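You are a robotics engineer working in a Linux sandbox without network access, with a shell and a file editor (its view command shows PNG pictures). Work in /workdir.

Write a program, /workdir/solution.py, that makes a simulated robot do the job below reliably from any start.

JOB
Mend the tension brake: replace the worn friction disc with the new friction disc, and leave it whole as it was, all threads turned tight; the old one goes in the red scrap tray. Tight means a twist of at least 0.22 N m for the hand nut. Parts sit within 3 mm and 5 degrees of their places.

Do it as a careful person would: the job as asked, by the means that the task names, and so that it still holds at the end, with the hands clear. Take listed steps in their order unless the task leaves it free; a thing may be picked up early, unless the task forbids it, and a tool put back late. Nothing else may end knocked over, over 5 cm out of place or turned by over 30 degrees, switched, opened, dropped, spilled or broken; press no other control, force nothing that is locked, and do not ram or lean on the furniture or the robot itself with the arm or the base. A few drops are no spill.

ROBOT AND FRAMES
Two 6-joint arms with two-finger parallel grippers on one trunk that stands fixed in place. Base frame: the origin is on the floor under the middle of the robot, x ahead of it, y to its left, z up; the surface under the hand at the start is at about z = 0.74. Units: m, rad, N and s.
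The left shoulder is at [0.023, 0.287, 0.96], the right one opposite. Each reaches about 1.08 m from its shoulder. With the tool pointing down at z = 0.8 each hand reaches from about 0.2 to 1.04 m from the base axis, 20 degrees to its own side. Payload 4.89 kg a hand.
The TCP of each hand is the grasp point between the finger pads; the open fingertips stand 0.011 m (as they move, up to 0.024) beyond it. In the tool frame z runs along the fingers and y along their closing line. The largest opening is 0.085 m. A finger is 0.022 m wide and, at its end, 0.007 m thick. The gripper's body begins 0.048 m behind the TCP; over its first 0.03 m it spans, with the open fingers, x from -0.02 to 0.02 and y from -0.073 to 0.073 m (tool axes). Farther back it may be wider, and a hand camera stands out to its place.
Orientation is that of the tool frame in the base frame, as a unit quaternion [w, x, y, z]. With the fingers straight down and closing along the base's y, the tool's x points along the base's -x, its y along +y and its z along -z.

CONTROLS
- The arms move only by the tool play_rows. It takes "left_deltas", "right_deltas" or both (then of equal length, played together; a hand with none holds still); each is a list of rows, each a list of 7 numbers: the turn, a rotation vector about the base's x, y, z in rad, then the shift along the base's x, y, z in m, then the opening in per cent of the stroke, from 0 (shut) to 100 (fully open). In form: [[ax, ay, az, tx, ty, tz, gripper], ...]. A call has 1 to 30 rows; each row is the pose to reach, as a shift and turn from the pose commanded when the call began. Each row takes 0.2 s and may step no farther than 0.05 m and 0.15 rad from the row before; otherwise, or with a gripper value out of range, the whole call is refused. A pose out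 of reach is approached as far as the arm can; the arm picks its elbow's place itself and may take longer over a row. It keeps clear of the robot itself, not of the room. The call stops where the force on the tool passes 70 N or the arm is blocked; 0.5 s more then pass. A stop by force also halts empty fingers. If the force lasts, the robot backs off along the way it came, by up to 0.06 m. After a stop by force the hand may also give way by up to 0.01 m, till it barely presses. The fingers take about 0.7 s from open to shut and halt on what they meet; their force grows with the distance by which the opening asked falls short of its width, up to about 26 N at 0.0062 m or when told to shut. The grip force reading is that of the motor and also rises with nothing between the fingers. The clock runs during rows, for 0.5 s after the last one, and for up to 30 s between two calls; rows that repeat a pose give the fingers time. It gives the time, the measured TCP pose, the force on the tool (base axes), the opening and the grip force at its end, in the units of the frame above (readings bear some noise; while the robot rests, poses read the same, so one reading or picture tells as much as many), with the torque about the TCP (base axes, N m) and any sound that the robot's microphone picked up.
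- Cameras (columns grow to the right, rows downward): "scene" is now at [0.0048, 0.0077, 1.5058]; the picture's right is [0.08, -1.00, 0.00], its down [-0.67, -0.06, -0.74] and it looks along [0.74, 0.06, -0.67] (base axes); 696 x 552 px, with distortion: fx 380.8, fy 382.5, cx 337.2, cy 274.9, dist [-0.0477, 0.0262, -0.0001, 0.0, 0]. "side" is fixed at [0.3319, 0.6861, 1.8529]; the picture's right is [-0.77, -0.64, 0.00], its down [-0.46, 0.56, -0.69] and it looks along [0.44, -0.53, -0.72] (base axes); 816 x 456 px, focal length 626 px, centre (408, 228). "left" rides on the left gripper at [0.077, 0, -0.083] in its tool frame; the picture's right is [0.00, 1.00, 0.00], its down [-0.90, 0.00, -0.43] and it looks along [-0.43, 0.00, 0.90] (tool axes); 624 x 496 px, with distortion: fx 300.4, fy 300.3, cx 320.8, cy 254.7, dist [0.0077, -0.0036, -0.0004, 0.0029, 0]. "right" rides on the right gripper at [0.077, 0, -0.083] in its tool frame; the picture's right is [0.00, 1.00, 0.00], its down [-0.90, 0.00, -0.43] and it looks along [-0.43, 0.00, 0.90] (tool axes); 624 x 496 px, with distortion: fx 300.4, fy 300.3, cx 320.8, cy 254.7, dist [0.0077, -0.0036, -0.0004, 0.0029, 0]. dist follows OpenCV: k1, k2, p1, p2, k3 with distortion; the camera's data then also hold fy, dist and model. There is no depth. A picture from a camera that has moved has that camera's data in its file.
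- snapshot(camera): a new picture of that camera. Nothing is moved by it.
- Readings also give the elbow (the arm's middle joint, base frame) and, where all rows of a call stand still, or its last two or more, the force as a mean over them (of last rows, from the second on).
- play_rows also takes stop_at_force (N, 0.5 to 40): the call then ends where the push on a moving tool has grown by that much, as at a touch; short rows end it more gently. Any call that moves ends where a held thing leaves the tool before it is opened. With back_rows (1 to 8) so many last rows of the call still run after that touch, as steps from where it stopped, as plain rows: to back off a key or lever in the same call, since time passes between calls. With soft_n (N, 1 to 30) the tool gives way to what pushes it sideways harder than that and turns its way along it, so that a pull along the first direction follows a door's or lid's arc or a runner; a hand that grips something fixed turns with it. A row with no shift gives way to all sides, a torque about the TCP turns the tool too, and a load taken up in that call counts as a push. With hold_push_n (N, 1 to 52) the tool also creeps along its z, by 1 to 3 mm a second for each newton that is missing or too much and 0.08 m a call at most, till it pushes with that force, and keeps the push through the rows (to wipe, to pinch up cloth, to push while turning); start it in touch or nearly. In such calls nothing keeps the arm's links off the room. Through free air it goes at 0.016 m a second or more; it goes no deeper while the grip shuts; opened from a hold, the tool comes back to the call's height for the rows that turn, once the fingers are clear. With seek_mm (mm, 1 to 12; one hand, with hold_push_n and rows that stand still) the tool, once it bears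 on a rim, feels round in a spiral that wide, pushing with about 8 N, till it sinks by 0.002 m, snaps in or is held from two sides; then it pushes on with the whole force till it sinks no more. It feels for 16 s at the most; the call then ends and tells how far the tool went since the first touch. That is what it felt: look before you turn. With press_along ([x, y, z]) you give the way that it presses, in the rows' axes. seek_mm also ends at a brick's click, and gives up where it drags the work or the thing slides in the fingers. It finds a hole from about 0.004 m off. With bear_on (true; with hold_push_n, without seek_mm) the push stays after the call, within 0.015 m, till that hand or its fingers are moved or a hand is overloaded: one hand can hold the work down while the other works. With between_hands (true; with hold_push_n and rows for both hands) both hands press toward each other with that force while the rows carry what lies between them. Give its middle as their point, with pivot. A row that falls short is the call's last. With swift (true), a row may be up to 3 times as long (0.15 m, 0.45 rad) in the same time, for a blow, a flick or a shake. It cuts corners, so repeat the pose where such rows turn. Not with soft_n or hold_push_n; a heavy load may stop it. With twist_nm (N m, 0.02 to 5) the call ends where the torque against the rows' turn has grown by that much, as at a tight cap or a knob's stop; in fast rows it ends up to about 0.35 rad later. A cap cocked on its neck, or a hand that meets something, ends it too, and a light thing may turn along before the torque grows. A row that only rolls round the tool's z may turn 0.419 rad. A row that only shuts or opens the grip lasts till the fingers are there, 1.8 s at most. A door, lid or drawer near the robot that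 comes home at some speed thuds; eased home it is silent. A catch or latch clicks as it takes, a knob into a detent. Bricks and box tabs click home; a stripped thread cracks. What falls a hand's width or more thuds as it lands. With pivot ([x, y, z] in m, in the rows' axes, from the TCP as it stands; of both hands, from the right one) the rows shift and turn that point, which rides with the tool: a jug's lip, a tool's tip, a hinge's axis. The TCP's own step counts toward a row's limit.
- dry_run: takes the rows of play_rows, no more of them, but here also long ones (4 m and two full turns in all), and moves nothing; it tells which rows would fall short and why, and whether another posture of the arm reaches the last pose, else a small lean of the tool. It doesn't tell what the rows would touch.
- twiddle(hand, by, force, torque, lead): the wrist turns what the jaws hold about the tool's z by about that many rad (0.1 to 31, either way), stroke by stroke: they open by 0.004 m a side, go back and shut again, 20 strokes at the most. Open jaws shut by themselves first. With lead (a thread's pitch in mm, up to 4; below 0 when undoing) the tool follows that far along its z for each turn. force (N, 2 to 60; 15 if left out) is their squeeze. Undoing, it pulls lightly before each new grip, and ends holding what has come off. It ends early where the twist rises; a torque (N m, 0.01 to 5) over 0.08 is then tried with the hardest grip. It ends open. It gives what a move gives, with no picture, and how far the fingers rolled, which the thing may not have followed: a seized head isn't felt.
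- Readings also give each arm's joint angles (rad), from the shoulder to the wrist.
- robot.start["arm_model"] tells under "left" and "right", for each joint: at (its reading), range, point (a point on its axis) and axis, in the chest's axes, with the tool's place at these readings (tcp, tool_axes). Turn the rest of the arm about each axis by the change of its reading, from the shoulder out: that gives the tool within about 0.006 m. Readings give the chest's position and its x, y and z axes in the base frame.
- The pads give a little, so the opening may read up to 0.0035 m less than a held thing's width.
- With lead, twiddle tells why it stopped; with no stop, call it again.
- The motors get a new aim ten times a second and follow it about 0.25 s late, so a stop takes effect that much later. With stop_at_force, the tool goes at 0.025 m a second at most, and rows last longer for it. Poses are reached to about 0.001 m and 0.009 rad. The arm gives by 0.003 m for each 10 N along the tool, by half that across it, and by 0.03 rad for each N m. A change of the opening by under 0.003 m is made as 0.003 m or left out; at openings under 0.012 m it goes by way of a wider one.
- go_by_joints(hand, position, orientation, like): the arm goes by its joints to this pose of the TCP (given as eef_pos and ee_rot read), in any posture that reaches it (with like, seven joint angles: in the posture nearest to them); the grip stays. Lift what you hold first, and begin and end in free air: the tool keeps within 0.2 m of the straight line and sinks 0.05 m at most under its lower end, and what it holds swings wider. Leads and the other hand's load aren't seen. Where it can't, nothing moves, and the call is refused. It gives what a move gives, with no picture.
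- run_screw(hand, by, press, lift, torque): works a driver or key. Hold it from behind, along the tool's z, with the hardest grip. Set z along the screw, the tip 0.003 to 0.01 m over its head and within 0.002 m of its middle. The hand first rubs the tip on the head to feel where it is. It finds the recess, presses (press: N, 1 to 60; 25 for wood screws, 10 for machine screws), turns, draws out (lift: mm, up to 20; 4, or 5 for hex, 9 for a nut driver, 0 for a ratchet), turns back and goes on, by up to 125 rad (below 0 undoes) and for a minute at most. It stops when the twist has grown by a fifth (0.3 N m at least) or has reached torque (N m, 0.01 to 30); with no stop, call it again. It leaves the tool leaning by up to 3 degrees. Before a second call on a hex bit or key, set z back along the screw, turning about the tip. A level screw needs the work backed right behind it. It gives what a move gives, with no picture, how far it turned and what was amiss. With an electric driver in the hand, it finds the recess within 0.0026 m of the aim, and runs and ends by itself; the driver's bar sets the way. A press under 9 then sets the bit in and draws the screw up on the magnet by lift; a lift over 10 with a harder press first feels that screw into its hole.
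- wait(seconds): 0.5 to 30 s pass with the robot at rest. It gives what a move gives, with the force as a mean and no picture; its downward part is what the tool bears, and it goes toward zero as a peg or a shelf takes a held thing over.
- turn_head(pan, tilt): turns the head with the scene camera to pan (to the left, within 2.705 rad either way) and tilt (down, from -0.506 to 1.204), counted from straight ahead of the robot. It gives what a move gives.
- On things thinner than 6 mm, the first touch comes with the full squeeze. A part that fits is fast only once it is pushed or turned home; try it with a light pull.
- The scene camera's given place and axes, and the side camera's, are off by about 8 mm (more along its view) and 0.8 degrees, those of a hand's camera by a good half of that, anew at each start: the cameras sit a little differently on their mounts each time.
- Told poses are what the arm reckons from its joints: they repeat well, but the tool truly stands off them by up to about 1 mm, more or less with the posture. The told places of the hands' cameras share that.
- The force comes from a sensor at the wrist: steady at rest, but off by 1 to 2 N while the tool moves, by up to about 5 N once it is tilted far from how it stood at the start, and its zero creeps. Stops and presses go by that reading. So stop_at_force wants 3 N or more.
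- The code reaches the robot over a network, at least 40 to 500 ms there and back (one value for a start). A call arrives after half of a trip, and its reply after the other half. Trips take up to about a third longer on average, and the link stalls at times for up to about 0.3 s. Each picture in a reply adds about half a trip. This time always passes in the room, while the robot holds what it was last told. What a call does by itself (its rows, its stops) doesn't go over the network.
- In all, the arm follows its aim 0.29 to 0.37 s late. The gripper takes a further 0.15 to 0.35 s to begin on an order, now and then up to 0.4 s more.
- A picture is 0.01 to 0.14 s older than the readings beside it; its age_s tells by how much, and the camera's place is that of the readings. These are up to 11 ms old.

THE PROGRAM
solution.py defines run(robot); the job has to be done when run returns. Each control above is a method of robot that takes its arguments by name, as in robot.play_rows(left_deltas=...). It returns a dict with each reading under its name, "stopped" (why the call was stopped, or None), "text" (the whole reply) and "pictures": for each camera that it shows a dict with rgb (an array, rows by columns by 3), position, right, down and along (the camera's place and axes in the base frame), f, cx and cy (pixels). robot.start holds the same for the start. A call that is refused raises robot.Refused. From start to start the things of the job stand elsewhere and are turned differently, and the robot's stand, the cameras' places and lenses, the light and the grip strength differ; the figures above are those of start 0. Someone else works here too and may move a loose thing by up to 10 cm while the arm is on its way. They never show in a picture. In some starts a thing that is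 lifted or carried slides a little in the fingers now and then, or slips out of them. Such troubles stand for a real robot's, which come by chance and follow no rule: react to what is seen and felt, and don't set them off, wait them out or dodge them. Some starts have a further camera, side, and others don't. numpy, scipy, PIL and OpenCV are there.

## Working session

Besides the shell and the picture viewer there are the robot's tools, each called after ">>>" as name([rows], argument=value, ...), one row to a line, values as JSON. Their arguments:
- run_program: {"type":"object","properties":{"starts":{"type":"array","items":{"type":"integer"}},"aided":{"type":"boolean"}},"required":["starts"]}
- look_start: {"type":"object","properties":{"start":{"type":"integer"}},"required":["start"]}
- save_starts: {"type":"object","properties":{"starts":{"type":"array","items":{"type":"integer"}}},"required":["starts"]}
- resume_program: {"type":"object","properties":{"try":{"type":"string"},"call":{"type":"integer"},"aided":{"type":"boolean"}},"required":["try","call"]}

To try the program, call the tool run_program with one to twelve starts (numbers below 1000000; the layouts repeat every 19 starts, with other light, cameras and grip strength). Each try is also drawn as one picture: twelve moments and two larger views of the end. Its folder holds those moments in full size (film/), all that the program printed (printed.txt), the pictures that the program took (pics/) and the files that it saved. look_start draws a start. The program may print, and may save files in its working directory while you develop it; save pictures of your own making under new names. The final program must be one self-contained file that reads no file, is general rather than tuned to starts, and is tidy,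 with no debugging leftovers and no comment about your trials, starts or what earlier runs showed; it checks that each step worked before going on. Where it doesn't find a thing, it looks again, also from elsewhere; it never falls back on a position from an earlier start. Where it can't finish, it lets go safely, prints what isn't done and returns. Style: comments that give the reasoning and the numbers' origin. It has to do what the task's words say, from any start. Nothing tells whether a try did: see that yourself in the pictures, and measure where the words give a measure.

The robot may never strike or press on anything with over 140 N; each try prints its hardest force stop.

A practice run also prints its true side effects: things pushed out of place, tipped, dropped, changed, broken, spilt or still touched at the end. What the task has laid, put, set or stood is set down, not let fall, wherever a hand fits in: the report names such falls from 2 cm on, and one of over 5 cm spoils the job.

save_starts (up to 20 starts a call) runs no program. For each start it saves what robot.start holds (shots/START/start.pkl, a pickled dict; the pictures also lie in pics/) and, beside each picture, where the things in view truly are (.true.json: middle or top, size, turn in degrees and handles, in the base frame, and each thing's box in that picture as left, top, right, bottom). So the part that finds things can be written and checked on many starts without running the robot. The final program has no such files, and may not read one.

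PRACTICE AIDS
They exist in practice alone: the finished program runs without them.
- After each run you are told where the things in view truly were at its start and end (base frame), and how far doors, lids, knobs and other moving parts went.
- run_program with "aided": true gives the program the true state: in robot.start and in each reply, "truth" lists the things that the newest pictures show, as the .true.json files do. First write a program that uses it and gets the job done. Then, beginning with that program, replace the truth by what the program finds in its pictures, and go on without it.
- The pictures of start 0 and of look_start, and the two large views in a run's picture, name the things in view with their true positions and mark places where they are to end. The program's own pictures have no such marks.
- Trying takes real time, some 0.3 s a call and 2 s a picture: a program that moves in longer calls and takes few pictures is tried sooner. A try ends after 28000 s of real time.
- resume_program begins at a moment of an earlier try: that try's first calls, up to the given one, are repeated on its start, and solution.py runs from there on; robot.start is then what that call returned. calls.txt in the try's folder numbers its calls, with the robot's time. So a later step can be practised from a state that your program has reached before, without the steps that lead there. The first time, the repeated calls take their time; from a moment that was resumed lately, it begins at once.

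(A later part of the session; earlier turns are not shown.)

```bash
cd /workdir && cat src/c_hand.py src/d_bench.py
```

```text
# --------------------------------------------------------------------- hands

OPEN = 0.085
SPARE = 0.016  # the fingers open this much wider than the part
# From the arm model: tool length, sideways offset and last link of the wrist,
# and upper arm plus forearm (0.817) less a little, so that it is never straight.
TOOL, OFFSET, LINK, REACH = 0.242, 0.134, 0.1, 0.803


class Hand:
    """One arm. Rows count from the commanded pose, which is kept here as aim:
    the measured one is up to 1 mm off it, and that would add up."""

    def __init__(self, robot, side):
        self.robot, self.side, self.reply = robot, side, robot.start
        self.aim, self.opening = self.pose, min(self.gap, OPEN)
        self.part = None   # what it holds,
        self.hold = None   # that part's pose in the tool frame,
        self.width = None  # and the gap that it leaves
        self.mount = None  # of its camera, once calibrated
        self.brake = None  # the brake's pose as this arm reckons it
        model = robot.start['arm_model'][side]
        self.shoulder = np.array(robot.start['chest position']) + model['point'][0]
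        self.roll_sign = -np.sign(np.dot(model['axis'][-1], model['tool_axes'][2]))
        self.outward = np.sign(self.shoulder[1])
        self.rest = Pose([0.42, 0.45 * self.outward, BENCH_Z + 0.33], tool_axes())

    def read(self, name):
        return np.array(self.reply[f'{self.side}_{name}'], float)

    @property
    def pose(self):
        return Pose(self.read('eef_pos'), Rotation.from_quat(np.roll(self.read('ee_rot'), -1)).as_matrix())

    @property
    def gap(self):
        return float(self.read('finger_gap'))

    @property
    def wrist(self):
        """The last joint's angle, growing as the down-pointing tool turns anticlockwise."""
        return self.roll_sign * self.read('joint angles')[-1]

    def slack(self, pose):
        """How much reach is left at a pose, worked out in the plane of the arm."""
        x, y, z = pose([0, 0, -TOOL]) - self.shoulder
        out = np.sqrt(max(x * x + y * y - OFFSET ** 2, 0))
        plane = np.arctan2(y, x) + self.outward * np.arctan2(OFFSET, out)
        lean = np.arctan2(pose.R[:2, 2] @ [np.cos(plane), np.sin(plane)], -pose.R[2, 2])
        return REACH - np.hypot(out - LINK * np.cos(lean), z - LINK * np.sin(lean))

    def reaches(self, *poses):
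        """Whether the poses are within reach, with TCP and wrist clear of the trunk and the idle arm."""
        x, y, _ = np.concatenate([pose([[0, 0, 0], [0, 0, -TOOL]]) for pose in poses]).T
        return min(map(self.slack, poses)) > 0 and x.min() > 0.3 and (self.outward * y + 0.42 * x).min() > 0

    def look(self):
        picture = self.robot.snapshot(camera=self.side)['pictures'][self.side]
        return View(picture, self.pose, self.gap, np.zeros(6) if self.mount is None else self.mount)

    def wait(self, seconds):
        self.reply = self.robot.wait(seconds=seconds)

    def holds(self):
        """Whether the part is still there; the pads give by up to 3.5 mm."""
        if self.part and abs(self.gap - self.width) > 0.004:
            self.part = None
        return bool(self.part)

    def play(self, poses, **options):
        """One call through up to 30 poses. True if it ended at a force or twist asked for."""
        start, goal, part = self.aim, poses[-1], self.part
        turns, rows = np.zeros(3), []
        for before, pose in zip([start, *poses], poses):
            # Rolls of over half a turn must not wrap round.
            turns = turns + rotvec(pose.R @ before.R.T)
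            short = rotvec(pose.R @ start.R.T)
            rows.append([*map(float, turns if np.linalg.norm(turns) > 3 else short),
                         *map(float, pose.p - start.p), 100 * self.opening / OPEN])
        try:
            self.reply = self.robot.play_rows(**{f'{self.side}_deltas': rows}, **options)
        except self.robot.Refused as refusal:
            raise Mishap(f'a move was refused: {refusal}') from None
        why, now = self.reply['stopped'] or '', self.pose
        if 'line' in why:
            way = goal.p - start.p
            self.aim = start.toward(goal, (now.p - start.p) @ way / max(way @ way, 1e-12))
        elif why or 'seek_mm' in options:
            self.aim = now
        elif 'hold_push_n' in options:
            self.aim = Pose([*goal.p[:2], now.p[2]], goal.R)
        else:
            self.aim = goal
        if part and not self.holds():
            raise Mishap(f'the {part.name} slipped out of the fingers')
        if why and 'asked' not in why and 'seek_mm' not in options:
            raise Mishap(f'the {self.side} arm {why}')
        if np.linalg.norm(now.p - self.aim.p) > 0.012:
            self.aim = now
            raise Mishap(f'the {self.side} arm fell short')
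        return 'asked' in why

    def move(self, *way, step=None, **options):
        """Go through poses on straight lines; the last row is repeated, to come to rest."""
        step = step or (0.025 if self.part else 0.04)
        poses = []
        for a, b in zip([self.aim, *way], way):
            count = max(np.linalg.norm(b.p - a.p) / step, np.linalg.norm(rotvec(b.R @ a.R.T)) / 0.13)
            count = max(1, int(np.ceil(count)))
            poses += [a.toward(b, (i + 1) / count) for i in range(count)]
        poses.append(poses[-1])
        return any(self.play(poses[i:i + 30], **options) for i in range(0, len(poses), 30))

    def feel(self, goal, force, step=0.005):
        """Go slowly until the goal or a touch of this force; True at a touch. Stops come
        0.3 s late and the arm gives 0.3 mm a newton, so a step of 2 mm adds about 10 N."""
        return self.move(goal, step=step, stop_at_force=force)

    def settle(self, goal):
        """In free air: reach a pose, even if aim was spoilt by a stop."""
        for _ in range(3):
            if np.linalg.norm(self.aim.p - goal.p) + np.linalg.norm(self.aim.R - goal.R) > 1e-4:
                self.move(goal)
            now = self.pose
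            if np.linalg.norm(now.p - goal.p) < 0.001 and np.linalg.norm(rotvec(now.R @ goal.R.T)) < 0.012:
                return
            self.aim = now

    def back_off(self):
        """Out along the fingers, which is the free way from the spindle."""
        self.feel(self.aim + -0.05 * self.aim.R[:, 2], 25, step=0.01)

    def release(self):
        self.part, self.opening = None, min(max(self.width or 0, self.gap) + SPARE, OPEN)
        self.play([self.aim])

    def grasp(self, part, hold, width, tolerance=0.003):
        """Shut on a part that is expected at the pose hold in the tool frame."""
        self.opening, self.width = 0.0, width
        self.play([self.aim] * 2)
        if abs(self.gap - width) > 0.002:
            self.play([self.aim] * 4)
        if abs(self.gap - width) > tolerance:
            raise Mishap(f'the fingers shut to {1000 * self.gap:.0f} mm, not on the {part.name}')
        self.width = self.gap
        # Parallel jaws bring a round part into their middle.
        self.part, self.hold, part.pose = part, hold + [0, -hold(part.middle)[1], 0], None

    def roll(self, angle, step=0.4, rest=0, **options):
        """Turn about the vertical, anticlockwise from above. Gives how far it went,
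        and whether a twist stopped it."""
        count, before = max(1, int(np.ceil(abs(angle) / step))), self.wrist
        poses = [Pose(self.aim.p, turn(angle * (i + 1) / count * UP) @ self.aim.R) for i in range(count)]
        stopped = self.play(poses + poses[-1:] * rest, **options)
        return abs(self.wrist - before), stopped

    def carrying(self, point, heading, lean=None):
        """The tool's pose that has the held part's origin at point, upright unless lean is given."""
        axes = tool_axes(heading, lean_for(self.hold.R[:, 2]) if lean is None else lean)
        return Pose(point - axes @ self.hold.p, axes)

    def heading_for(self, yaw):
        """The heading that gives the held part this yaw."""
        return wrap(yaw - (self.carrying(np.zeros(3), 0.0) @ self.hold).yaw)

    def body(self):
        """Points on the hand and on what it holds, in the tool frame."""
        points = hand_points(max(self.opening, self.gap))
        return np.concatenate([points, self.hold(self.part.points())]) if self.part else points


# ----------------------------------------------------------------- the bench

class Bench:
    """What stands where, how the hands get about over it, and how things are found."""

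    def __init__(self, robot):
        self.hands = [Hand(robot, side) for side in ('left', 'right')]
        self.stack, self.new = make_parts()
        self.nut, self.plate, self.worn = self.stack[0], self.stack[3], self.stack[5]
        self.tray, self.peg = make_tray(), make_peg()
        self.things = [*self.stack, self.new, self.tray, self.peg]
        self.z = BENCH_Z
        self.brake = None     # its pose
        self.main = None      # the hand that works at the spindle
        self.active = None    # the hand that is over the bench
        self.overview = None  # a picture of the bench before the brake

    def seat(self, part):
        return self.brake @ Pose(part.seat * UP)

    def on_spindle(self, pose):
        return apart(pose.p, self.brake.p) < 0.006

    def in_tray(self, pose):
        return (abs(self.tray.pose.inverse()(pose.p)) < [0.05, 0.035, 0.03]).all()

    def heading(self):
        """The approach square to the pin, which then passes beside the knuckles."""
        return wrap(2 * (self.brake.yaw + np.pi / 2)) / 2

    def relief(self, without=None):
        pieces = placed([*FRAME, BOARD], self.brake) if self.brake else []
        for thing in self.things:
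            if thing.pose and thing is not without:
                pieces += placed(thing.solid, thing.pose)
        return Relief(pieces, self.z)

    # ------------------------------------------------------ getting about

    def use(self, hand):
        """Only one hand is over the bench at a time."""
        for other in self.hands:
            if other is not hand and apart(other.aim.p, other.rest.p) > 0.02:
                self.active = other
                self.travel(other, other.rest)
        self.active = hand

    def travel(self, hand, goal):
        """Go straight as seen from above, and no higher than it takes to pass over things."""
        start, body, relief = hand.aim, hand.body(), self.relief()
        first, last = tool_angles(start.R), tool_angles(goal.R)
        count = 1 + int(max(apart(start.p, goal.p) / (0.025 if hand.part else 0.035),
                            np.linalg.norm(last - first) / 0.125))
        way = [Pose(start.p + share * (goal.p - start.p), tool_axes(*(first + share * (last - first))))
               for share in np.linspace(0, 1, count + 1)]
        # A held part may slide down in the fingers. The parts on the bench are up to
        # 32 mm tall, and one may have been moved unseen.
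        spare, need = 0.022 if hand.part else 0.009, []
        for pose in way:
            points = pose(body)
            tops = np.maximum(relief.under(points, 0.02) + spare, self.z + 0.04)
            need.append(pose.p[2] + (tops - points[:, 2]).max())
        need = np.maximum.reduce([need, np.r_[need[1:], 0], np.r_[0, need[:-1]]])
        rising, falling = np.maximum.accumulate(need), np.maximum.accumulate(need[::-1])[::-1]
        heights = np.maximum(np.minimum(rising, falling), [pose.p[2] for pose in way])
        way = [Pose([*pose.p[:2], z], pose.R) for pose, z in zip(way, heights)] + [goal]
        hand.move(*(b for a, b in zip([start, *way], way)
                    if b is goal or np.linalg.norm(a.p - b.p) + np.linalg.norm(a.R - b.R) > 1e-3))

    def look_at(self, point, hand, distance=0.19, lean=0.0, thing=None, unlike=None, insist=False):
        """A picture of a point, as nearly as possible by this hand, from this distance and at
        this lean. A thing there should not be hidden, and the view should differ from unlike."""
        relief, body, options = self.relief(thing), hand_points(OPEN), []
        for heading, more, farther, off_axis in itertools.product(
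                np.radians([0, -20, 20, -40, 40, -65, 65]), np.radians([0, 12, 24, 36]),
                (1, 1.2, 1.5, 2), np.radians([25.5, 40])):
            # The camera's place in the tool frame and its 25.5 degree slant are from the job sheet.
            axes = tool_axes(heading, lean + more)
            ray = axes @ [-np.sin(off_axis), 0, np.cos(off_axis)]
            pose = Pose(point - farther * distance * ray - axes @ [0.077, 0, -0.083], axes)
            if ray[2] > -0.4 or relief.room(pose(body), 0.02) < 0.02:
                continue
            cost = 0.5 * abs(heading) + more + 1.2 * (farther - 1) + off_axis
            if thing and apart(point, self.brake.p) > 0.02:
                cost += 1.5 * (relief.room(point - np.arange(0.03, 0.19, 0.01)[:, None] * ray, 0.01) < 0)
            if unlike:
                other = (point - unlike.told.p) / np.linalg.norm(point - unlike.told.p)
                cost += 6 * max(0.6 - np.arccos(min(ray @ other, 1)), 0)
            options += [(cost + 0.8 * (one is not hand), one, pose)
                        for one in ([hand] if insist else self.hands) if one.reaches(pose)]
        if not options:
            return None
        _, hand, pose = min(options, key=lambda option: option[0])
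        self.use(hand)
        hand.opening = OPEN
        try:
            self.travel(hand, pose)
        except Mishap as mishap:
            print(f'{mishap}; looking from elsewhere')
            return None
        view = hand.look()
        if hand.mount is None:
            if fit([view], [], Pose(), np.zeros(6), True, (8, 6, 5, 4, 3, 2, 2), slide=50)[1] > 0.5:
                hand.mount = view.mount
        return view

    def surveys(self, around, distance=0.36):
        """Pictures of the whole bench, starting at around and going outward."""
        x, y = (self.brake.p if self.brake else around)[:2]
        places = [(x + dx, y + dy) for dx in (0.04, -0.2) for dy in (0, 0.17, -0.17, 0.4, -0.4, 0.65, -0.65)]
        for place in [around[:2], *sorted(places, key=lambda place: apart(place, around))]:
            view = self.look_at(np.array([*place, self.z]), self.active or self.hands[0], distance)
            if view:
                yield view

    # --------------------------------------------------- finding the brake

    def brake_shape(self):
        """The closed brake, by the outlines that stand out best."""
        shape = list(BASE)
        for part in self.stack[:5]:
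            pieces = plate_outline((0, 8)) if part is self.plate else part.shape[:1]
            shape += placed(pieces, Pose(part.seat * UP))
        return shape

    def spot_brake(self, view):
        """The board behind the brake shows it in print too; that fails the fit in depth."""
        shape, found = self.brake_shape(), []
        for point in view.spots('blue', 0.09, self.z):
            for yaw in np.radians(np.arange(0, 360, 6)):
                score, pose = match([view], BASE, 'blue', upright(point, yaw), 0.045)
                if score > 0.35:
                    found.append(fit([view], shape, pose, [.01, .01, 0, 0, 0, .06], reaches=(5, 3, 2)))
        pose, support = max(found, key=lambda entry: entry[1], default=(None, 0))
        return pose if support > 0.45 else None

    def set_brake(self, pose):
        self.brake = pose
        for part in self.stack:
            part.pose = self.seat(part)

    def calibrate(self, hand, doubt):
        """Fit the brake and this hand's camera to each other. A far, a slanted and a
        near view together tell the camera's aim and the bench's height."""
        views = [self.look_at(self.brake(z * UP) - [short, 0, 0], hand, distance, lean, insist=True)
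                 for z, short, distance, lean in ((.04, .07, .38, 0), (.1, 0, .24, .6), (.11, 0, .19, 0))]
        views = [view for view in views if view]
        if not views:
            return None
        for view in views:
            view.mount = views[-1].mount if hand.mount is None else hand.mount
        pose, support = fit(views, self.brake_shape(), self.brake, doubt, True,
                            (5, 4, 3, 2, 1.5, 1.5), slide=14)
        if support < 0.55:
            return None
        hand.brake, hand.mount = pose, views[0].mount
        return views[0]

    def find_brake(self):
        # The search starts in the middle of the hands' common reach.
        for view in self.surveys(np.array([0.8, 0.05]), 0.42):
            guess = self.spot_brake(view)
            if guess:
                self.set_brake(guess)
                over = Pose(guess(0.21 * UP), tool_axes())
                self.main = max(self.hands, key=lambda hand: min(hand.slack(over), 0))
                self.overview = self.calibrate(self.main, [.01, .01, .005, 0, 0, .05])
                if self.overview:
                    self.set_brake(self.main.brake)
                    self.z = self.brake.p[2]
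                    return
        raise GiveUp('the brake was not found')

    # ------------------------------------------------ finding loose things

    def rests(self, thing, eye, point, relief):
        """The poses in which a thing may lie if its middle is seen from eye toward point:
        on the bench, the tray's floor, the brake's base, the peg, or on other parts."""
        ray, poses, points = (point - eye) / (point - eye)[2], [], thing.points() - thing.middle
        levels = [0, TRAY_FLOOR, 0.012, PEG_SEAT, 0.03, 0.04, 0.049, 0.063, 0.087]
        for level in levels[:1] if thing is self.tray else levels:
            middle = point + (self.z + level + thing.middle[2] - point[2]) * ray
            steps = relief.under(middle + grid(thing.radius, thing.radius / 4)) - self.z - level
            if abs(steps).min() < 0.004 or level == 0 or level == PEG_SEAT and thing is self.new:
                for R in thing.attitudes(propped=bool(((steps > 0.004) & (steps < SPINDLE_TOP)).any())):
                    z = self.z + level - (points @ R[2]).min()
                    poses.append(Pose(point + (z - point[2]) * ray - R @ thing.middle, R))
        return [pose for pose in poses if apart(pose(thing.middle), self.brake.p) > thing.radius + 0.004]

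    def threaded(self, part):
        """The poses in which a part may sit on the spindle."""
        if part is self.tray:
            return []
        return ([self.seat(part) @ Pose(R=R) for R in Thing.attitudes(part, False)] +
                [self.brake @ Pose(z * UP) for z in np.arange(part.seat + 0.004, SPINDLE_TOP + 0.003, 0.004)])

    def known(self, without):
        """The pieces of the other parts, where they stand."""
        return [piece for part in [*self.stack, self.new] if part.pose and part is not without
                for piece in placed(part.shape, part.pose)]

    def matches(self, views, thing, poses, reach):
        """Rim scores and bettered poses, the best first. Of two that fit alike,
        the upright one is the likelier."""
        found, points, pieces = [], thing.points(), self.known(thing)
        for pose in poses:
            top = pose(points)[:, 2].max()
            overhead = [piece for piece in pieces if piece.points[:, 2].min() > top]
            found.append(match(views, thing.shape, thing.colour, pose, reach, overhead))
        return sorted(found, key=lambda entry: 0.04 * (entry[1].tilt > 0.1) - entry[0])

    def judge(self, views, thing, start):
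        """Fit a pose. Its merit is the rim score plus the share of the outline that lies on
        edges: about 1.5 for the thing itself, and about 0.5 for a shadow or the like."""
        shift, tip = (0.0005, 0) if self.on_spindle(start) else (0.004, 0.15 * (thing is not self.tray))
        pose, support = fit(views, placed(thing.shape, Pose(-thing.middle)), start @ Pose(thing.middle),
                            [shift, shift, .002, tip, tip, .15], reaches=(5, 4, 3, 2, 1.5))
        pose, points = pose @ Pose(-thing.middle), thing.points()
        # A fit that leaves the thing floating or sunk has taken it the wrong way up.
        floating = abs(pose(points)[:, 2].min() - start(points)[:, 2].min())
        score = self.matches(views, thing, [pose], 0.001)[0][0]
        return score + support - 30 * max(floating - 0.002, 0) - 0.03 * (pose.tilt > 0.15), pose

    def sightings(self, view, thing):
        """Poses of what may be the thing in this view, the likeliest first."""
        relief, found = self.relief(thing), self.matches([view], thing, self.threaded(thing), 0.001)[:1]
        ground = view.mask('bench') + view.mask('blue') + view.mask('red')
        for point in view.spots(thing.colour, thing.radius, self.z + thing.middle[2], self.known(thing)):
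            on_bench = sample(ground, view.project(point + grid(0.06, 0.015))[None]).mean() > 0.25
            if on_bench and self.brake.inverse()(point)[1] < BEHIND + 0.03:
                found += self.matches([view], thing, self.rests(thing, view.told.p, point, relief), 0.012)[:1]
        found = [(self.judge([view], thing, pose)[0], pose) for score, pose in found if score > 0.4]
        return [pose for merit, pose in sorted(found, key=lambda entry: -entry[0]) if merit > 0.8]

    def refine(self, view, thing, pose, reach):
        """The pose to half a mm, keeping its level and tilt, and the rim score there."""
        pose = self.matches([view], thing, [pose], reach)[0][1]
        turning = 0.0 if thing.round and pose.tilt < 0.1 else 0.1
        pose, _ = fit([view], thing.shape, pose, [.004, .004, 0, 0, 0, turning], reaches=(4, 3, 2, 1.5))
        return pose, self.matches([view], thing, [pose], 0.001)[0][0]

    def close_up(self, thing, pose, hand, **wishes):
        return self.look_at(pose(thing.middle), hand, max(0.19, 3.6 * thing.radius), thing=thing, **wishes)

    def measure(self, thing, guess, eye, hand):
        """The thing's pose from two close views, or None if it is not where guessed from eye."""
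        first = self.close_up(thing, guess, hand)
        second = first and self.close_up(thing, guess, self.active, unlike=first)
        return second and self.solve([first, second], thing, guess, eye)

    def solve(self, views, thing, guess, eye):
        relief = self.relief(thing)
        if self.on_spindle(guess):
            starts = self.matches(views, thing, self.threaded(thing), 0.001)
        else:
            starts = self.matches(views, thing, self.rests(thing, eye, guess(thing.middle), relief), 0.012)
        merit, pose = max((self.judge(views, thing, start) for _, start in starts[:8]),
                          key=lambda entry: entry[0], default=(0, None))
        if merit < 0.9:
            return None
        if thing is not self.tray and thing.reversible and pose.tilt > np.pi / 2:
            pose = pose @ Pose(2 * thing.middle, turn([np.pi, 0, 0]))
        # What lies about flat on a known level is taken to lie exactly so.
        for level in (relief.under(pose.p), self.z + PEG_SEAT * (thing is self.new)):
            if pose.tilt < 0.15 and abs(pose.p[2] - level) < 0.004 and not self.on_spindle(pose):
                return self.refine(views[0], thing, upright([*pose.p[:2], level], pose.yaw), 0.002)[0]
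        return pose

    def locate(self, thing, hand, around=None):
        """Look closely where the thing was; failing that, search the bench, twice over."""
        if around is None:
            around = (thing.pose or self.active.pose).p
        views = [view for view in [thing.pose and self.close_up(thing, thing.pose, hand)] if view]
        if views and thing.sure:
            thing.pose, score = self.refine(views[0], thing, thing.pose, 0.012)
            if score > 0.8:
                return
        thing.pose, thing.sure, checked = None, True, []
        for view in itertools.chain(views, self.surveys(around), self.surveys(around, 0.27)):
            for guess in self.sightings(view, thing)[:3]:
                if sum(apart(guess.p, place) < 0.02 for place in checked) < 2:
                    checked.append(guess.p)
                    # Until it is measured, the hands keep clear of the guess.
                    thing.pose = guess
                    thing.pose = self.measure(thing, guess, view.told.p, hand)
                    if thing.pose:
                        return
        raise GiveUp(f'the {thing.name} was not found')
```

```bash
cd /workdir && cat src/e_job.py; cat dev/tr.sh; ls runs | tail -15
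```

```text
# ------------------------------------------------------------------- the job

PITCH = 0.00175            # of the M12 thread
STROKE = 2.6               # to either side; the last joint ends at 3.05
TIGHT, TWIST = 0.22, 0.33  # N m: what is asked, and what is applied to be sure of it
HOVER = 0.025              # over the spindle's tip or the bench: room for a part that has slid
TRIES = 10                 # grips for one step; standing a fallen part up takes two or three


class Job(Bench):
    def __init__(self, robot):
        super().__init__(robot)
        self.thread = 0.0     # rad that the nut is known to run on its thread
        self.gripped = None   # where the camera saw the held part before it was lifted
        self.misses = []      # the tool's poses in the grips of this step that came to nothing

    # ------------------------------------------------------ taking a part

    def take_from_spindle(self, part, hand):
        self.use(hand)
        pose = upright([*(hand.brake or self.brake).p[:2], part.pose.p[2]], part.pose.yaw)
        grip, width, _ = part.grip(pose.R.T @ tool_axes(self.heading(), part.lean))
        tool = pose @ grip
        # From above the nut, or aslant from in front of the spindle.
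        start = tool + (-0.05 * tool.R[:, 2] if part.lean else (self.z + 0.2 - tool.p[2]) * UP)
        hand.opening = width + SPARE
        self.travel(hand, start)
        hand.settle(start)
        if hand.feel(tool, 10, step=0.01):
            raise Mishap(f'the hand met something on its way to the {part.name}')
        hand.grasp(part, grip.inverse(), width)
        if part is self.nut:
            self.unscrew(hand)
        elif not self.lift_off(hand):
            raise Mishap(f'the {part.name} does not come off')

    def lift_off(self, hand):
        """Draw the held part straight up, over the spindle's tip if it is there. True if it came."""
        part = hand.aim @ hand.hold
        rise = self.z + SPINDLE_TOP + HOVER - part.p[2] if apart(part.p, self.brake.p) < 0.02 else 0.02
        return rise < 0.001 or not hand.feel(hand.aim + rise * UP, 20)

    def choose_grip(self, part, wished):
        """The best grip on a loose part: the hand, the tool's pose, and the part's pose and
        width as gripped. None if there is no room for the fingers."""
        relief, options = self.relief(part), []
        flipped = [part.pose @ Pose(2 * part.middle, turn([np.pi, 0, 0]))] * part.reversible
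        for pose, heading, lean in itertools.product([part.pose, *flipped], np.radians(np.arange(-120, 121, 5)),
                                                     LEAN * np.array([0, 1, 0.5, -0.5, -1, -1.5])):
            axes = tool_axes(heading, lean)
            grip, width, depth = part.grip(pose.R.T @ axes)
            tool = pose @ grip
            # The fingertips stay 1.5 mm over what is under them, if they still reach the part then.
            lift = max(0.0015 - relief.room(tool(pad_ends(*np.minimum([width, width + SPARE], OPEN)))), 0)
            tool = tool + lift * UP
            body = tool(hand_points(min(width + SPARE, OPEN)))
            if lift > depth or width > OPEN - 0.01 or relief.room(body, 0.002) < 0:
                continue
            askew, righting = abs(grip.R[2, 1]), lean_for(grip.R[2])
            swing = abs(wrap(heading - self.heading() - (0 if part.round else pose.yaw - self.brake.yaw)))
            cost = (20 * lift + 0.1 * (swing + abs(heading) + abs(lean)) + 0.3 * (relief.room(body, 0.01) < 0)
                    + 0.4 * (not self.ready(part, tool, pose))
                    + 0.5 * sum(apart(tool.p, miss.p) < 0.01 and np.linalg.norm(tool.R - miss.R) < 0.5
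                                for miss in self.misses))
            if askew > SQUARE:
                # Such a grip only gets the part out of a corner; by its ends it holds best.
                cost += 5 - askew + abs(lean)
            else:
                cost += 3 * askew + 2 * abs(righting - np.clip(righting, *LEANS))
            if not part.round and pose.tilt > 1:
                # The plate's arm has to lie between the fingers, and to swing upward.
                cost += 3 * abs(grip.R[0, 1]) - (tool_axes(0, np.clip(righting, *LEANS)) @ grip.R[0])[2]
            options += [(cost + 0.4 * (hand is not wished), hand, tool, pose, width)
                        for hand in self.hands if hand.reaches(tool, tool + 0.04 * UP)]
        return min(options, key=lambda option: option[0])[1:] if options else None

    def ready(self, part, tool, pose):
        """Whether a part that is gripped so can go straight on the spindle."""
        heading, lean = tool_angles(tool.R)
        swing = wrap(heading - self.heading() - pose.yaw + self.brake.yaw)
        return pose.tilt < 0.01 and abs(lean - part.lean) < 0.01 and (part.round or abs(swing) < 0.5)

    def take_from_bench(self, part, wished):
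        """Gives whether the part is now held upright and in a known place between the fingers."""
        choice = self.choose_grip(part, wished)
        if not choice:
            self.make_room(part)
            raise Mishap(f'there was no room to grip the {part.name}')
        hand, tool, pose, width = choice
        self.use(hand)
        hand.opening, part.sure = min(width + SPARE, OPEN), False
        self.misses.append(tool)
        self.travel(hand, tool + 0.04 * UP)
        hand.settle(tool + 0.04 * UP)
        if hand.feel(tool, 6):
            raise Mishap(f'the hand met something on its way to the {part.name}')
        hold = tool.inverse() @ pose
        # In a grip that is not square, the part swings round to some other width.
        hand.grasp(part, hold, width, 0.003 if abs(hold.R[1, 2]) <= SQUARE else width - 0.005)
        ready = self.ready(part, tool, pose)
        if ready:
            # It may have been moved since the last picture. Seen from the side, as in
            # a slanted grip, its place is less sure than it was from above.
            self.gripped = self.see_held(hand)
            ready = np.linalg.norm(self.gripped.p - hand.hold.p) < (0.004 if part.lean else 0.003)
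            if ready and not part.lean:
                hand.hold = self.gripped + [0, hand.hold.p[1] - self.gripped.p[1], 0]
        if not self.lift_off(hand):
            raise Mishap(f'the {part.name} does not come up')
        self.misses.pop()
        return ready

    def make_room(self, part):
        """Move the nearest other loose part away from one that is hemmed in."""
        near = [other for other in self.stack if other is not part and other.pose
                and not self.on_spindle(other.pose) and not self.in_tray(other.pose)
                and apart(other.pose.p, part.pose.p) < part.radius + other.radius + 0.05]
        for other in sorted(near, key=lambda other: apart(other.pose.p, part.pose.p)):
            self.locate(other, self.main)
            if self.choose_grip(other, self.main):
                self.take_from_bench(other, self.main)
                return self.park(self.active)

    def see_held(self, hand):
        """The held part's pose in the tool frame. One view cannot tell a shift along the
        fingers from one across them; either shows as a shift in x."""
        view, part = hand.look(), hand.part
        pose, _ = fit([view], part.shape, view.tool @ hand.hold, [.004, .001, 0, 0, 0, 0 if part.round else .03],
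                      reaches=(4, 3, 2, 1.5), slide=24, axes=view.tool.R)
        return view.tool.inverse() @ pose

    # ----------------------------------------------------- putting it down

    def set_down(self, hand, tool, level):
        """Lower the held part until it or the hand touches, and let go."""
        part = hand.part
        tool = tool + (level - tool(hand.body())[:, 2].min()) * UP
        self.travel(hand, tool + HOVER * UP)
        if not hand.feel(tool + (level - 0.006 - tool(pad_ends(hand.width))[:, 2].min()) * UP, 4, step=0.002):
            raise Mishap(f'there is nothing under the {part.name}')
        pose = tool @ hand.hold
        hand.release()
        part.pose = upright([*pose.p[:2], level], pose.yaw) if pose.tilt < 0.6 else pose
        part.sure = pose.tilt < 0.2
        # A part that topples does so toward the palm, so the hand also draws back.
        hand.move(hand.aim + 0.045 * UP + -0.03 * (not part.sure) * hand.aim.R[:, 2])

    def park(self, hand):
        """Stand the held part, as upright as the grip allows, on the nearest bare place before
        the brake from which the main hand can take it again."""
        part, relief, body = hand.part, self.relief(), hand.body()
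        square = abs(hand.hold.R[1, 2]) <= SQUARE
        lean = np.clip(lean_for(hand.hold.R[:, 2]), *LEANS) if square else tool_angles(hand.aim.R)[1]
        wish = self.heading() if part.round else np.clip(hand.heading_for(self.brake.yaw), -2.1, 2.1)
        stand = upright([0, 0, 0], self.brake.yaw)
        again = stand @ part.grip(stand.R.T @ tool_axes(self.heading(), part.lean))[0]
        again = again + max(0.0015 - part.grip_z, 0) * UP
        outline, room = stand(part.points()) * [1, 1, 0], again(hand_points(part.width + SPARE))
        bare, options = self.overview.mask('bench'), []
        for dx, dy in itertools.product(np.arange(-0.27, -0.11, 0.015), np.arange(-0.3, 0.36, 0.015)):
            spot = self.brake.p + [dx, dy, 0]
            seen = sample(bare, self.overview.project(spot + grid(0.05, 0.025))[None]).mean()
            # Someone may move it by 10 cm, and it had better be in reach then too.
            cost = (np.hypot(dx, dy) + max(0.9 - seen, 0) + 3 * max(0.08 - self.main.slack(again + spot), 0)
                    + sum(relief.room(outline + spot, margin) < -0.001 for margin in (0.015, 0.03, 0.05))
                    + (relief.room(room + spot, 0.02) < 0) + (not self.main.reaches(again + spot)))
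            for heading in (wish, 0.0, -0.7, 0.7, -1.4, 1.4):
                tool = hand.carrying(spot, heading, lean)
                tool = tool + (self.z - tool(body)[:, 2].min()) * UP
                if hand.reaches(tool, tool + 0.06 * UP) and relief.room(tool(body), 0.02) > -0.001:
                    options.append((cost + 0.3 * abs(heading - wish), tool))
                    break
        if not options:
            raise GiveUp(f'there is no room for the {part.name}')
        self.set_down(hand, min(options, key=lambda option: option[0])[1], self.z)

    def scrap(self, hand):
        """Lay the held disc in the tray; False if this grip does not allow it."""
        point, relief = self.tray.pose(TRAY_FLOOR * UP), self.relief()
        tools = [hand.carrying(point, heading) for heading in np.radians([0, 15, -15, 30, -30])]
        tools = [tool for tool in tools if hand.reaches(tool, tool + 0.06 * UP) and (tool @ hand.hold).tilt < 0.2
                 and relief.room((tool + 0.01 * UP)(hand_points(hand.width + SPARE)), 0.002) > 0]
        if not tools:
            return False
        self.set_down(hand, tools[0], point[2])
        self.locate(self.tray, hand)
        if not self.in_tray(self.worn.pose):
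            raise Mishap('the scrap tray has been moved')
        return True

    # --------------------------------------------------------- the spindle

    def thread_on(self, hand):
        """Bring the held part's bore over the spindle, and slide it down to its seat."""
        part, brake = hand.part, hand.brake
        heading = self.heading() if part.round else hand.heading_for(brake.yaw)

        def at(z):
            return hand.carrying(brake(z * UP), heading)

        def height():
            return (hand.pose @ hand.hold).p[2] - brake.p[2]

        self.travel(hand, at(SPINDLE_TOP + HOVER))
        hand.settle(at(SPINDLE_TOP + HOVER))
        slid = np.linalg.norm(self.see_held(hand).p - self.gripped.p)
        if slid > 0.002:
            raise Mishap(f'the {part.name} has slid in the fingers')
        if hand.feel(at(SPINDLE_TOP + 0.005), 4):
            raise Mishap(f'the {part.name} meets the spindle too soon')
        if part is self.nut:
            return self.screw_on(hand)
        # The bores have 1 mm of play and a 1 mm chamfer, which leads in under 10 N.
        if hand.feel(at(SPINDLE_TOP - 0.009), 10, step=0.002):
            hand.play([hand.aim] * 5, hold_push_n=8, seek_mm=5, press_along=[0, 0, -1])
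            if height() > SPINDLE_TOP - 0.007:
                raise Mishap(f'the {part.name} did not find the spindle')
        touched = hand.feel(hand.aim + (part.seat - 0.006 - height()) * UP, 8)
        if not touched or height() > part.seat + 0.006:
            raise Mishap(f'the {part.name} did not come to its seat')
        hand.release()
        part.pose = self.seat(part)
        hand.back_off()

    # ------------------------------------------------------------- the nut

    def regrip(self, hand, wrist, z):
        """Let go of the nut, turn the wrist to this angle, and grip again at height z."""
        hand.release()
        hand.roll(wrist - hand.wrist)
        hand.aim = Pose([*hand.aim.p[:2], hand.pose.p[2]], hand.aim.R)
        hand.settle(Pose([*hand.brake.p[:2], z], hand.aim.R))
        hand.grasp(self.nut, hand.hold + [-hand.hold.p[0], 0, 0], self.nut.width)

    def engaged(self, hand):
        """Whether the nut stands a light pull. Only then may the fingers open."""
        return hand.feel(hand.aim + 0.008 * UP, 8, step=0.001)

    def unscrew(self, hand):
        """Turn under a pull of 3 N, so that the hand follows the thread."""
        home, z, turned = hand.wrist, hand.aim.p[2], 0.0
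        for _ in range(12):
            angle, stuck = hand.roll(STROKE - hand.wrist, hold_push_n=3, press_along=[0, 0, 1], twist_nm=1.2)
            if not self.engaged(hand) and self.lift_off(hand):
                hand.roll(home - hand.wrist)
                return
            if stuck:
                break
            turned += angle
            self.thread = max(self.thread, turned)
            self.regrip(hand, -STROKE, z + min(turned / (2 * np.pi) * PITCH, 0.01))
        raise Mishap('the hand nut does not come off')

    def screw_on(self, hand):
        """Run the nut down under a push of 4 N, quickly as far as the thread is known to
        go, then slowly: the twist rises by 2.5 N m a rad at the end, and stops come late."""
        hand.play([hand.aim] * 5, hold_push_n=5)
        home, z = hand.wrist, hand.pose.p[2]
        turned, _ = hand.roll(-STROKE - home, hold_push_n=4, twist_nm=0.15)
        if not self.engaged(hand):
            raise Mishap('the hand nut has not taken the thread')
        while turned < 45:
            if hand.wrist < 0.1 - STROKE:
                self.regrip(hand, STROKE, z - turned / (2 * np.pi) * PITCH)
            room, quick = hand.wrist + STROKE, self.thread - 1.0 - turned
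            angle, step = (min(room, quick), 0.4) if quick > 0.3 else (min(room, 1.5), 0.05)
            angle, stopped = hand.roll(-angle, step, hold_push_n=4, twist_nm=0.15)
            turned += angle
            if stopped or hand.read('wrist_torque')[2] > 0.2:
                break
        if not self.thread - 3 < turned < 45:
            raise Mishap(f'the hand nut has not run down its thread ({turned:.0f} rad)')
        if hand.wrist < 0.5 - STROKE:
            self.regrip(hand, 0.0, hand.pose.p[2])
        twist = 0.0
        for _ in range(20):
            hand.roll(-0.025, rest=2)
            twist = max(twist, hand.read('wrist_torque')[2])
            if twist > TWIST:
                break
        hand.release()
        self.nut.pose = self.seat(self.nut)
        hand.back_off()
        hand.roll(home - hand.wrist)
        # The torque reading is off by up to 0.04 N m.
        if twist < TIGHT + 0.04:
            raise Mishap(f'the hand nut took only {twist:.2f} N m')
        print(f'hand nut tightened to {twist:.2f} N m')

    # ----------------------------------------------------------- the steps

    def recover(self):
        """After a mishap: a part still held goes on the bench, or stays where it is
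        stuck, and the hand comes away."""
        hand = self.active
        hand.wait(1.5)
        carrying = hand.holds() and self.lift_off(hand)
        if not carrying:
            hand.release()
            hand.feel(Pose([*hand.aim.p[:2], max(hand.aim.p[2], self.z + 0.2)], hand.aim.R), 25, step=0.02)
        if abs(hand.wrist) > 2 and hand.aim.R[2, 2] < -0.99:
            hand.roll(-hand.wrist)
        if carrying:
            self.park(hand)

    def arrived(self, part, goal):
        """Whether a part that got away has landed where it was to go."""
        if goal == 'tray':
            return self.in_tray(part.pose)
        seat = self.seat(part)
        return (goal == 'spindle' and part is not self.nut and np.linalg.norm(part.pose.p - seat.p) < 0.003
                and (part.round or abs(wrap(part.pose.yaw - seat.yaw)) < 0.15))

    def bring(self, part, goal):
        """Take a part from wherever it is to goal: 'bench', 'tray' or 'spindle'."""
        hand, trouble, self.misses = self.main, False, []
        if goal == 'tray':
            hand = min(self.hands, key=lambda hand: apart(hand.shoulder, self.tray.pose.p))
        for attempt in range(TRIES):
            try:
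                if trouble:
                    self.recover()
                    trouble = False
                if attempt or goal == 'spindle':
                    self.locate(part, hand)
                    if self.arrived(part, goal):
                        return
                if part is self.new and not self.on_spindle(part.pose) and part.pose.p[2] > self.z + 0.018:
                    self.peg.pose = upright([*part.pose.p[:2], self.z])
                if goal == 'tray':
                    self.locate(self.tray, hand)
                if self.on_spindle(part.pose):
                    self.take_from_spindle(part, hand)
                    ready = False
                else:
                    ready = self.take_from_bench(part, hand)
                if goal == 'tray' and self.scrap(self.active):
                    return
                if goal == 'spindle' and ready and self.active is hand:
                    return self.thread_on(hand)
                self.park(self.active)
                if goal == 'bench':
                    return
            except Mishap as mishap:
                print(f'{mishap}; trying again')
                trouble = True
        raise GiveUp(f'the {part.name} could not be brought to the {goal}')

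    def find_supplies(self):
        """The tray and the new disc are found first, so that nothing is stood in their way."""
        self.locate(self.new, self.main, self.brake.p + [0, 0.2, 0])
        self.peg.pose = upright([*self.new.pose.p[:2], self.z])
        other = self.hands[self.main is self.hands[0]]
        # Each arm's reckoning is off by up to 1 mm in its own way.
        self.calibrate(other, [.001, .001, .001, 0, 0, 0])
        self.locate(self.tray, other, self.brake.p + [0, -0.25, 0])

    def inspect(self):
        view = self.look_at(self.brake(0.1 * UP), self.main, 0.24, 0.6)
        if not view or fit([view], self.brake_shape(), self.brake, [.001] * 3 + [0] * 3)[1] < 0.5:
            raise GiveUp('the brake does not look as it did')

    def steps(self):
        yield 'find the brake', self.find_brake
        yield 'find the new disc and the tray', self.find_supplies
        for part in self.stack[:5]:
            yield f'take the {part.name} off', lambda part=part: self.bring(part, 'bench')
        yield 'put the worn disc in the scrap tray', lambda: self.bring(self.worn, 'tray')
        for part in [self.new, *self.stack[4::-1]]:
            yield f'fit the {part.name}', lambda part=part: self.bring(part, 'spindle')
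        yield 'see that the brake is whole', self.inspect

    def withdraw(self):
        """Empty the hands and take them away."""
        for _ in range(3):
            try:
                if self.active and (self.active.part or self.active.opening == 0):
                    self.recover()
                return self.use(None)
            except (Mishap, GiveUp) as reason:
                print(f'on the way back: {reason}')


def run(robot):
    job = Job(robot)
    todo = list(job.steps())
    try:
        while todo:
            todo[0][1]()
            todo.pop(0)
        print('done: the new disc is in, the brake is closed, the worn disc is in the tray')
    except (GiveUp, Mishap) as reason:
        print(f'stopped: {reason}\nnot done: ' + '; '.join(name for name, _ in todo))
    job.withdraw()
#!/bin/bash
# tr.sh run from to
sed -e 's/look_at/LA/; s/take_from_/T_/; s/travel\/move/trv/; s/feel\/move/feel/; s/stopped in row [0-9]* ([a-z]* hand)://; s/the force on the tool changed by as much.*/TOUCH/; s/held_err/he/; s/  */ /g; s/\[ /[/g' /workdir/runs/$1/trace.txt | sed -n "$2,$3p" | cut -c1-${4:-190}
019_start32
019_start33
019_start40
020_start15
020_start16
020_start20
020_start28
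020_start31
020_start33
020_start41
020_start42
020_start43
020_start44
020_start45
020_start46
```

```bash
cd /workdir && ls runs/020_start31; cat runs/020_start31/printed.txt; grep -n "pressu\|plate" runs/020_start31/trace.txt | head -3; grep -n INJECT runs/020_start31/trace.txt | cut -c1-200
```

```text
calls.txt
film
film.png
log.pkl
pics
printed.txt
solution.py
trace.txt
   (inject ('pressure plate', 'plate>ben') )
the pressure plate slipped out of the fingers; trying again
the fingers shut to 0 mm, not on the pressure plate; trying again
the fingers shut to 0 mm, not on the pressure plate; trying again
the fingers shut to 0 mm, not on the pressure plate; trying again
the fingers shut to 0 mm, not on the pressure plate; trying again
the fingers shut to 0 mm, not on the pressure plate; trying again
the fingers shut to 0 mm, not on the pressure plate; trying again
the fingers shut to 0 mm, not on the pressure plate; trying again
   (inject ('brake drum', 'drum>ben') )
the brake drum slipped out of the fingers; trying again
   (inject ('worn disc', 'disc>tra') )
the worn disc slipped out of the fingers; trying again
   (inject ('pressure plate', 'plate>spi') )
the pressure plate slipped out of the fingers; trying again
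hand nut tightened to 0.35 N m
done: the new disc is in, the brake is closed, the worn disc is in the tray
92:92 222.8 l plate>ben/take_from_spindle/travel/move [779.6  50.5 939.8] f [-0.5, 0.1, -0.4] tz -0.01 gap 0.0459   
93:93 227.4 l plate>ben/take_from_spindle/feel/move [779.4  50.1 852. ] f [-0.3, -0.5, 0.0] tz -0.01 gap 0.0459   
94:94 229.8 l plate>ben/take_from_spindle/grasp [779.3  50.1 852.1] f [-0.5, -1.0, 0.3] tz -0.02 gap 0.0301   
96:96 239.8 l plate>ben/park/set_down/travel/move [ 659.4 -144.8  798.7] f [-0.4, -0.8, 0.6] tz 0.0 gap 0.0853 held_err [-80.3  93.2 -25.5] tilt 180 yaw -143.0 ['heard: thud'] INJECT row 4/19
211:211 612.9 l drum>ben/park/set_down/travel/move [652.7 245.4 806.3] f [-3.0, 0.3, 1.8] tz 0.0 gap 0.0853 held_err [ 27.6 -33.4 -25.5] tilt 0 yaw -83.0 ['heard: thud'] INJECT row 0/19
237:237 682.7 r disc>tra/scrap/set_down/travel/move [ 862.7 -250.7  792.7] f [2.5, -0.5, 1.0] tz 0.07 gap 0.0853 held_err [-43.4 125.7 -38.2] tilt 0 yaw -72.0  INJECT row 7/24
299:299 834.4 l plate>spi/thread_on/travel/move [779.8  50.4 946.4] f [-1.0, -0.6, -0.4] tz -0.01 gap 0.0849 held_err [-226.1  -49.4 -173.2] tilt 0 yaw -96.0  INJECT row 0/19
```

```bash
cd /workdir && cat runs/020_start33/printed.txt; grep -n "drum>spi" runs/020_start33/trace.txt | head -2 | cut -c1-50; cat dev/sv.py; cat dev/show.py; cat dev/ls.py
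```

```text
   (inject ('pressure plate', 'plate>ben') )
the pressure plate slipped out of the fingers; trying again
the brake drum did not come to its seat; trying again
hand nut tightened to 0.34 N m
done: the new disc is in, the brake is closed, the worn disc is in the tray
158:158 413.2 l drum>spi/locate/close_up/look_at/t
159:159 413.2 l drum>spi/locate/close_up/look_at/l
# sv.py run name : replay sightings/solve for a part in a run
from dev.off import *
def replay(r,name,first=0,last=999,verbose=True):
    L=loadlog('runs/'+r); out=[]
    for i,e in enumerate(L):
        if not first<=i<=last: continue
        J=job(e); t=part(J,name); T=next((x for n,x in e['truth'].items() if n.replace(' friction','')==t.name),None)
        tr=T and ((np.array(T['centre'])*1e3).round().tolist(),T['tilt'],T['yaw'])
        if e['tag'].endswith('surveys/look_at/look'):
            eye=view(e).told.p
            print(i,'survey truth',tr,[((p(t.middle)*1e3).astype(int).tolist(),round(p.tilt,1)) for p in J.sightings(view(e),t)])
        elif 'measure' in e['tag'] and i+1<len(L) and 'measure' in L[i+1]['tag'] and t.pose and t.name in L[i+1]['things'] and np.allclose(L[i+1]['things'][t.name][0],t.pose.p):
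            p=J.solve([view(e),view(L[i+1])],t,t.pose,eye)
            print(i,'  guess',(t.pose(t.middle)*1e3).round(),round(t.pose.tilt,1),'->',p and ((p(t.middle)*1e3).round(1),round(np.degrees(p.tilt)),round(np.degrees(p.yaw))),'truth',tr)
if __name__=='__main__': replay(sys.argv[1],sys.argv[2],*map(int,sys.argv[3:]))
import sys; sys.path.insert(0,'/workdir')
from dev.data import *
# show.py out cols scale run:idx[,idx..] ...
out,cols,sc=sys.argv[1],int(sys.argv[2]),float(sys.argv[3]); ims=[]
for a in sys.argv[4:]:
    r,ids=a.split(':'); L=loadlog('runs/'+r)
    for i in ids.split(','):
        for j in ([int(i)] if i.lstrip('-').isdigit() else [k for k,e in enumerate(L) if e['tag']==i.replace('_',' ')][:1]):
            im=cv2.resize(L[j]['pic']['rgb'],None,fx=sc,fy=sc,interpolation=cv2.INTER_AREA if sc<1 else cv2.INTER_CUBIC)
            cv2.putText(im,f"{r} {j} {L[j]['tag']}",(3,12),0,0.4,(255,255,0)); ims.append(im)
w=max(i.shape[1] for i in ims);h=max(i.shape[0] for i in ims)
M=np.zeros((h*((len(ims)+cols-1)//cols),w*cols,3),np.uint8)
for k,i in enumerate(ims): M[h*(k//cols):h*(k//cols)+i.shape[0],w*(k%cols):w*(k%cols)+i.shape[1]]=i
cv2.imwrite(out,M[...,::-1])
import sys; sys.path.insert(0,'/workdir')
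from dev.data import *
L=pickle.load(open('/workdir/runs/'+sys.argv[1]+'/log.pkl','rb'))
print(' | '.join(f"{i}:{e['n']} {e['tag'].replace('/look_at','').replace('/look','').replace('take_from_','').replace('thread_on/','')}" for i,e in enumerate(L)))
```

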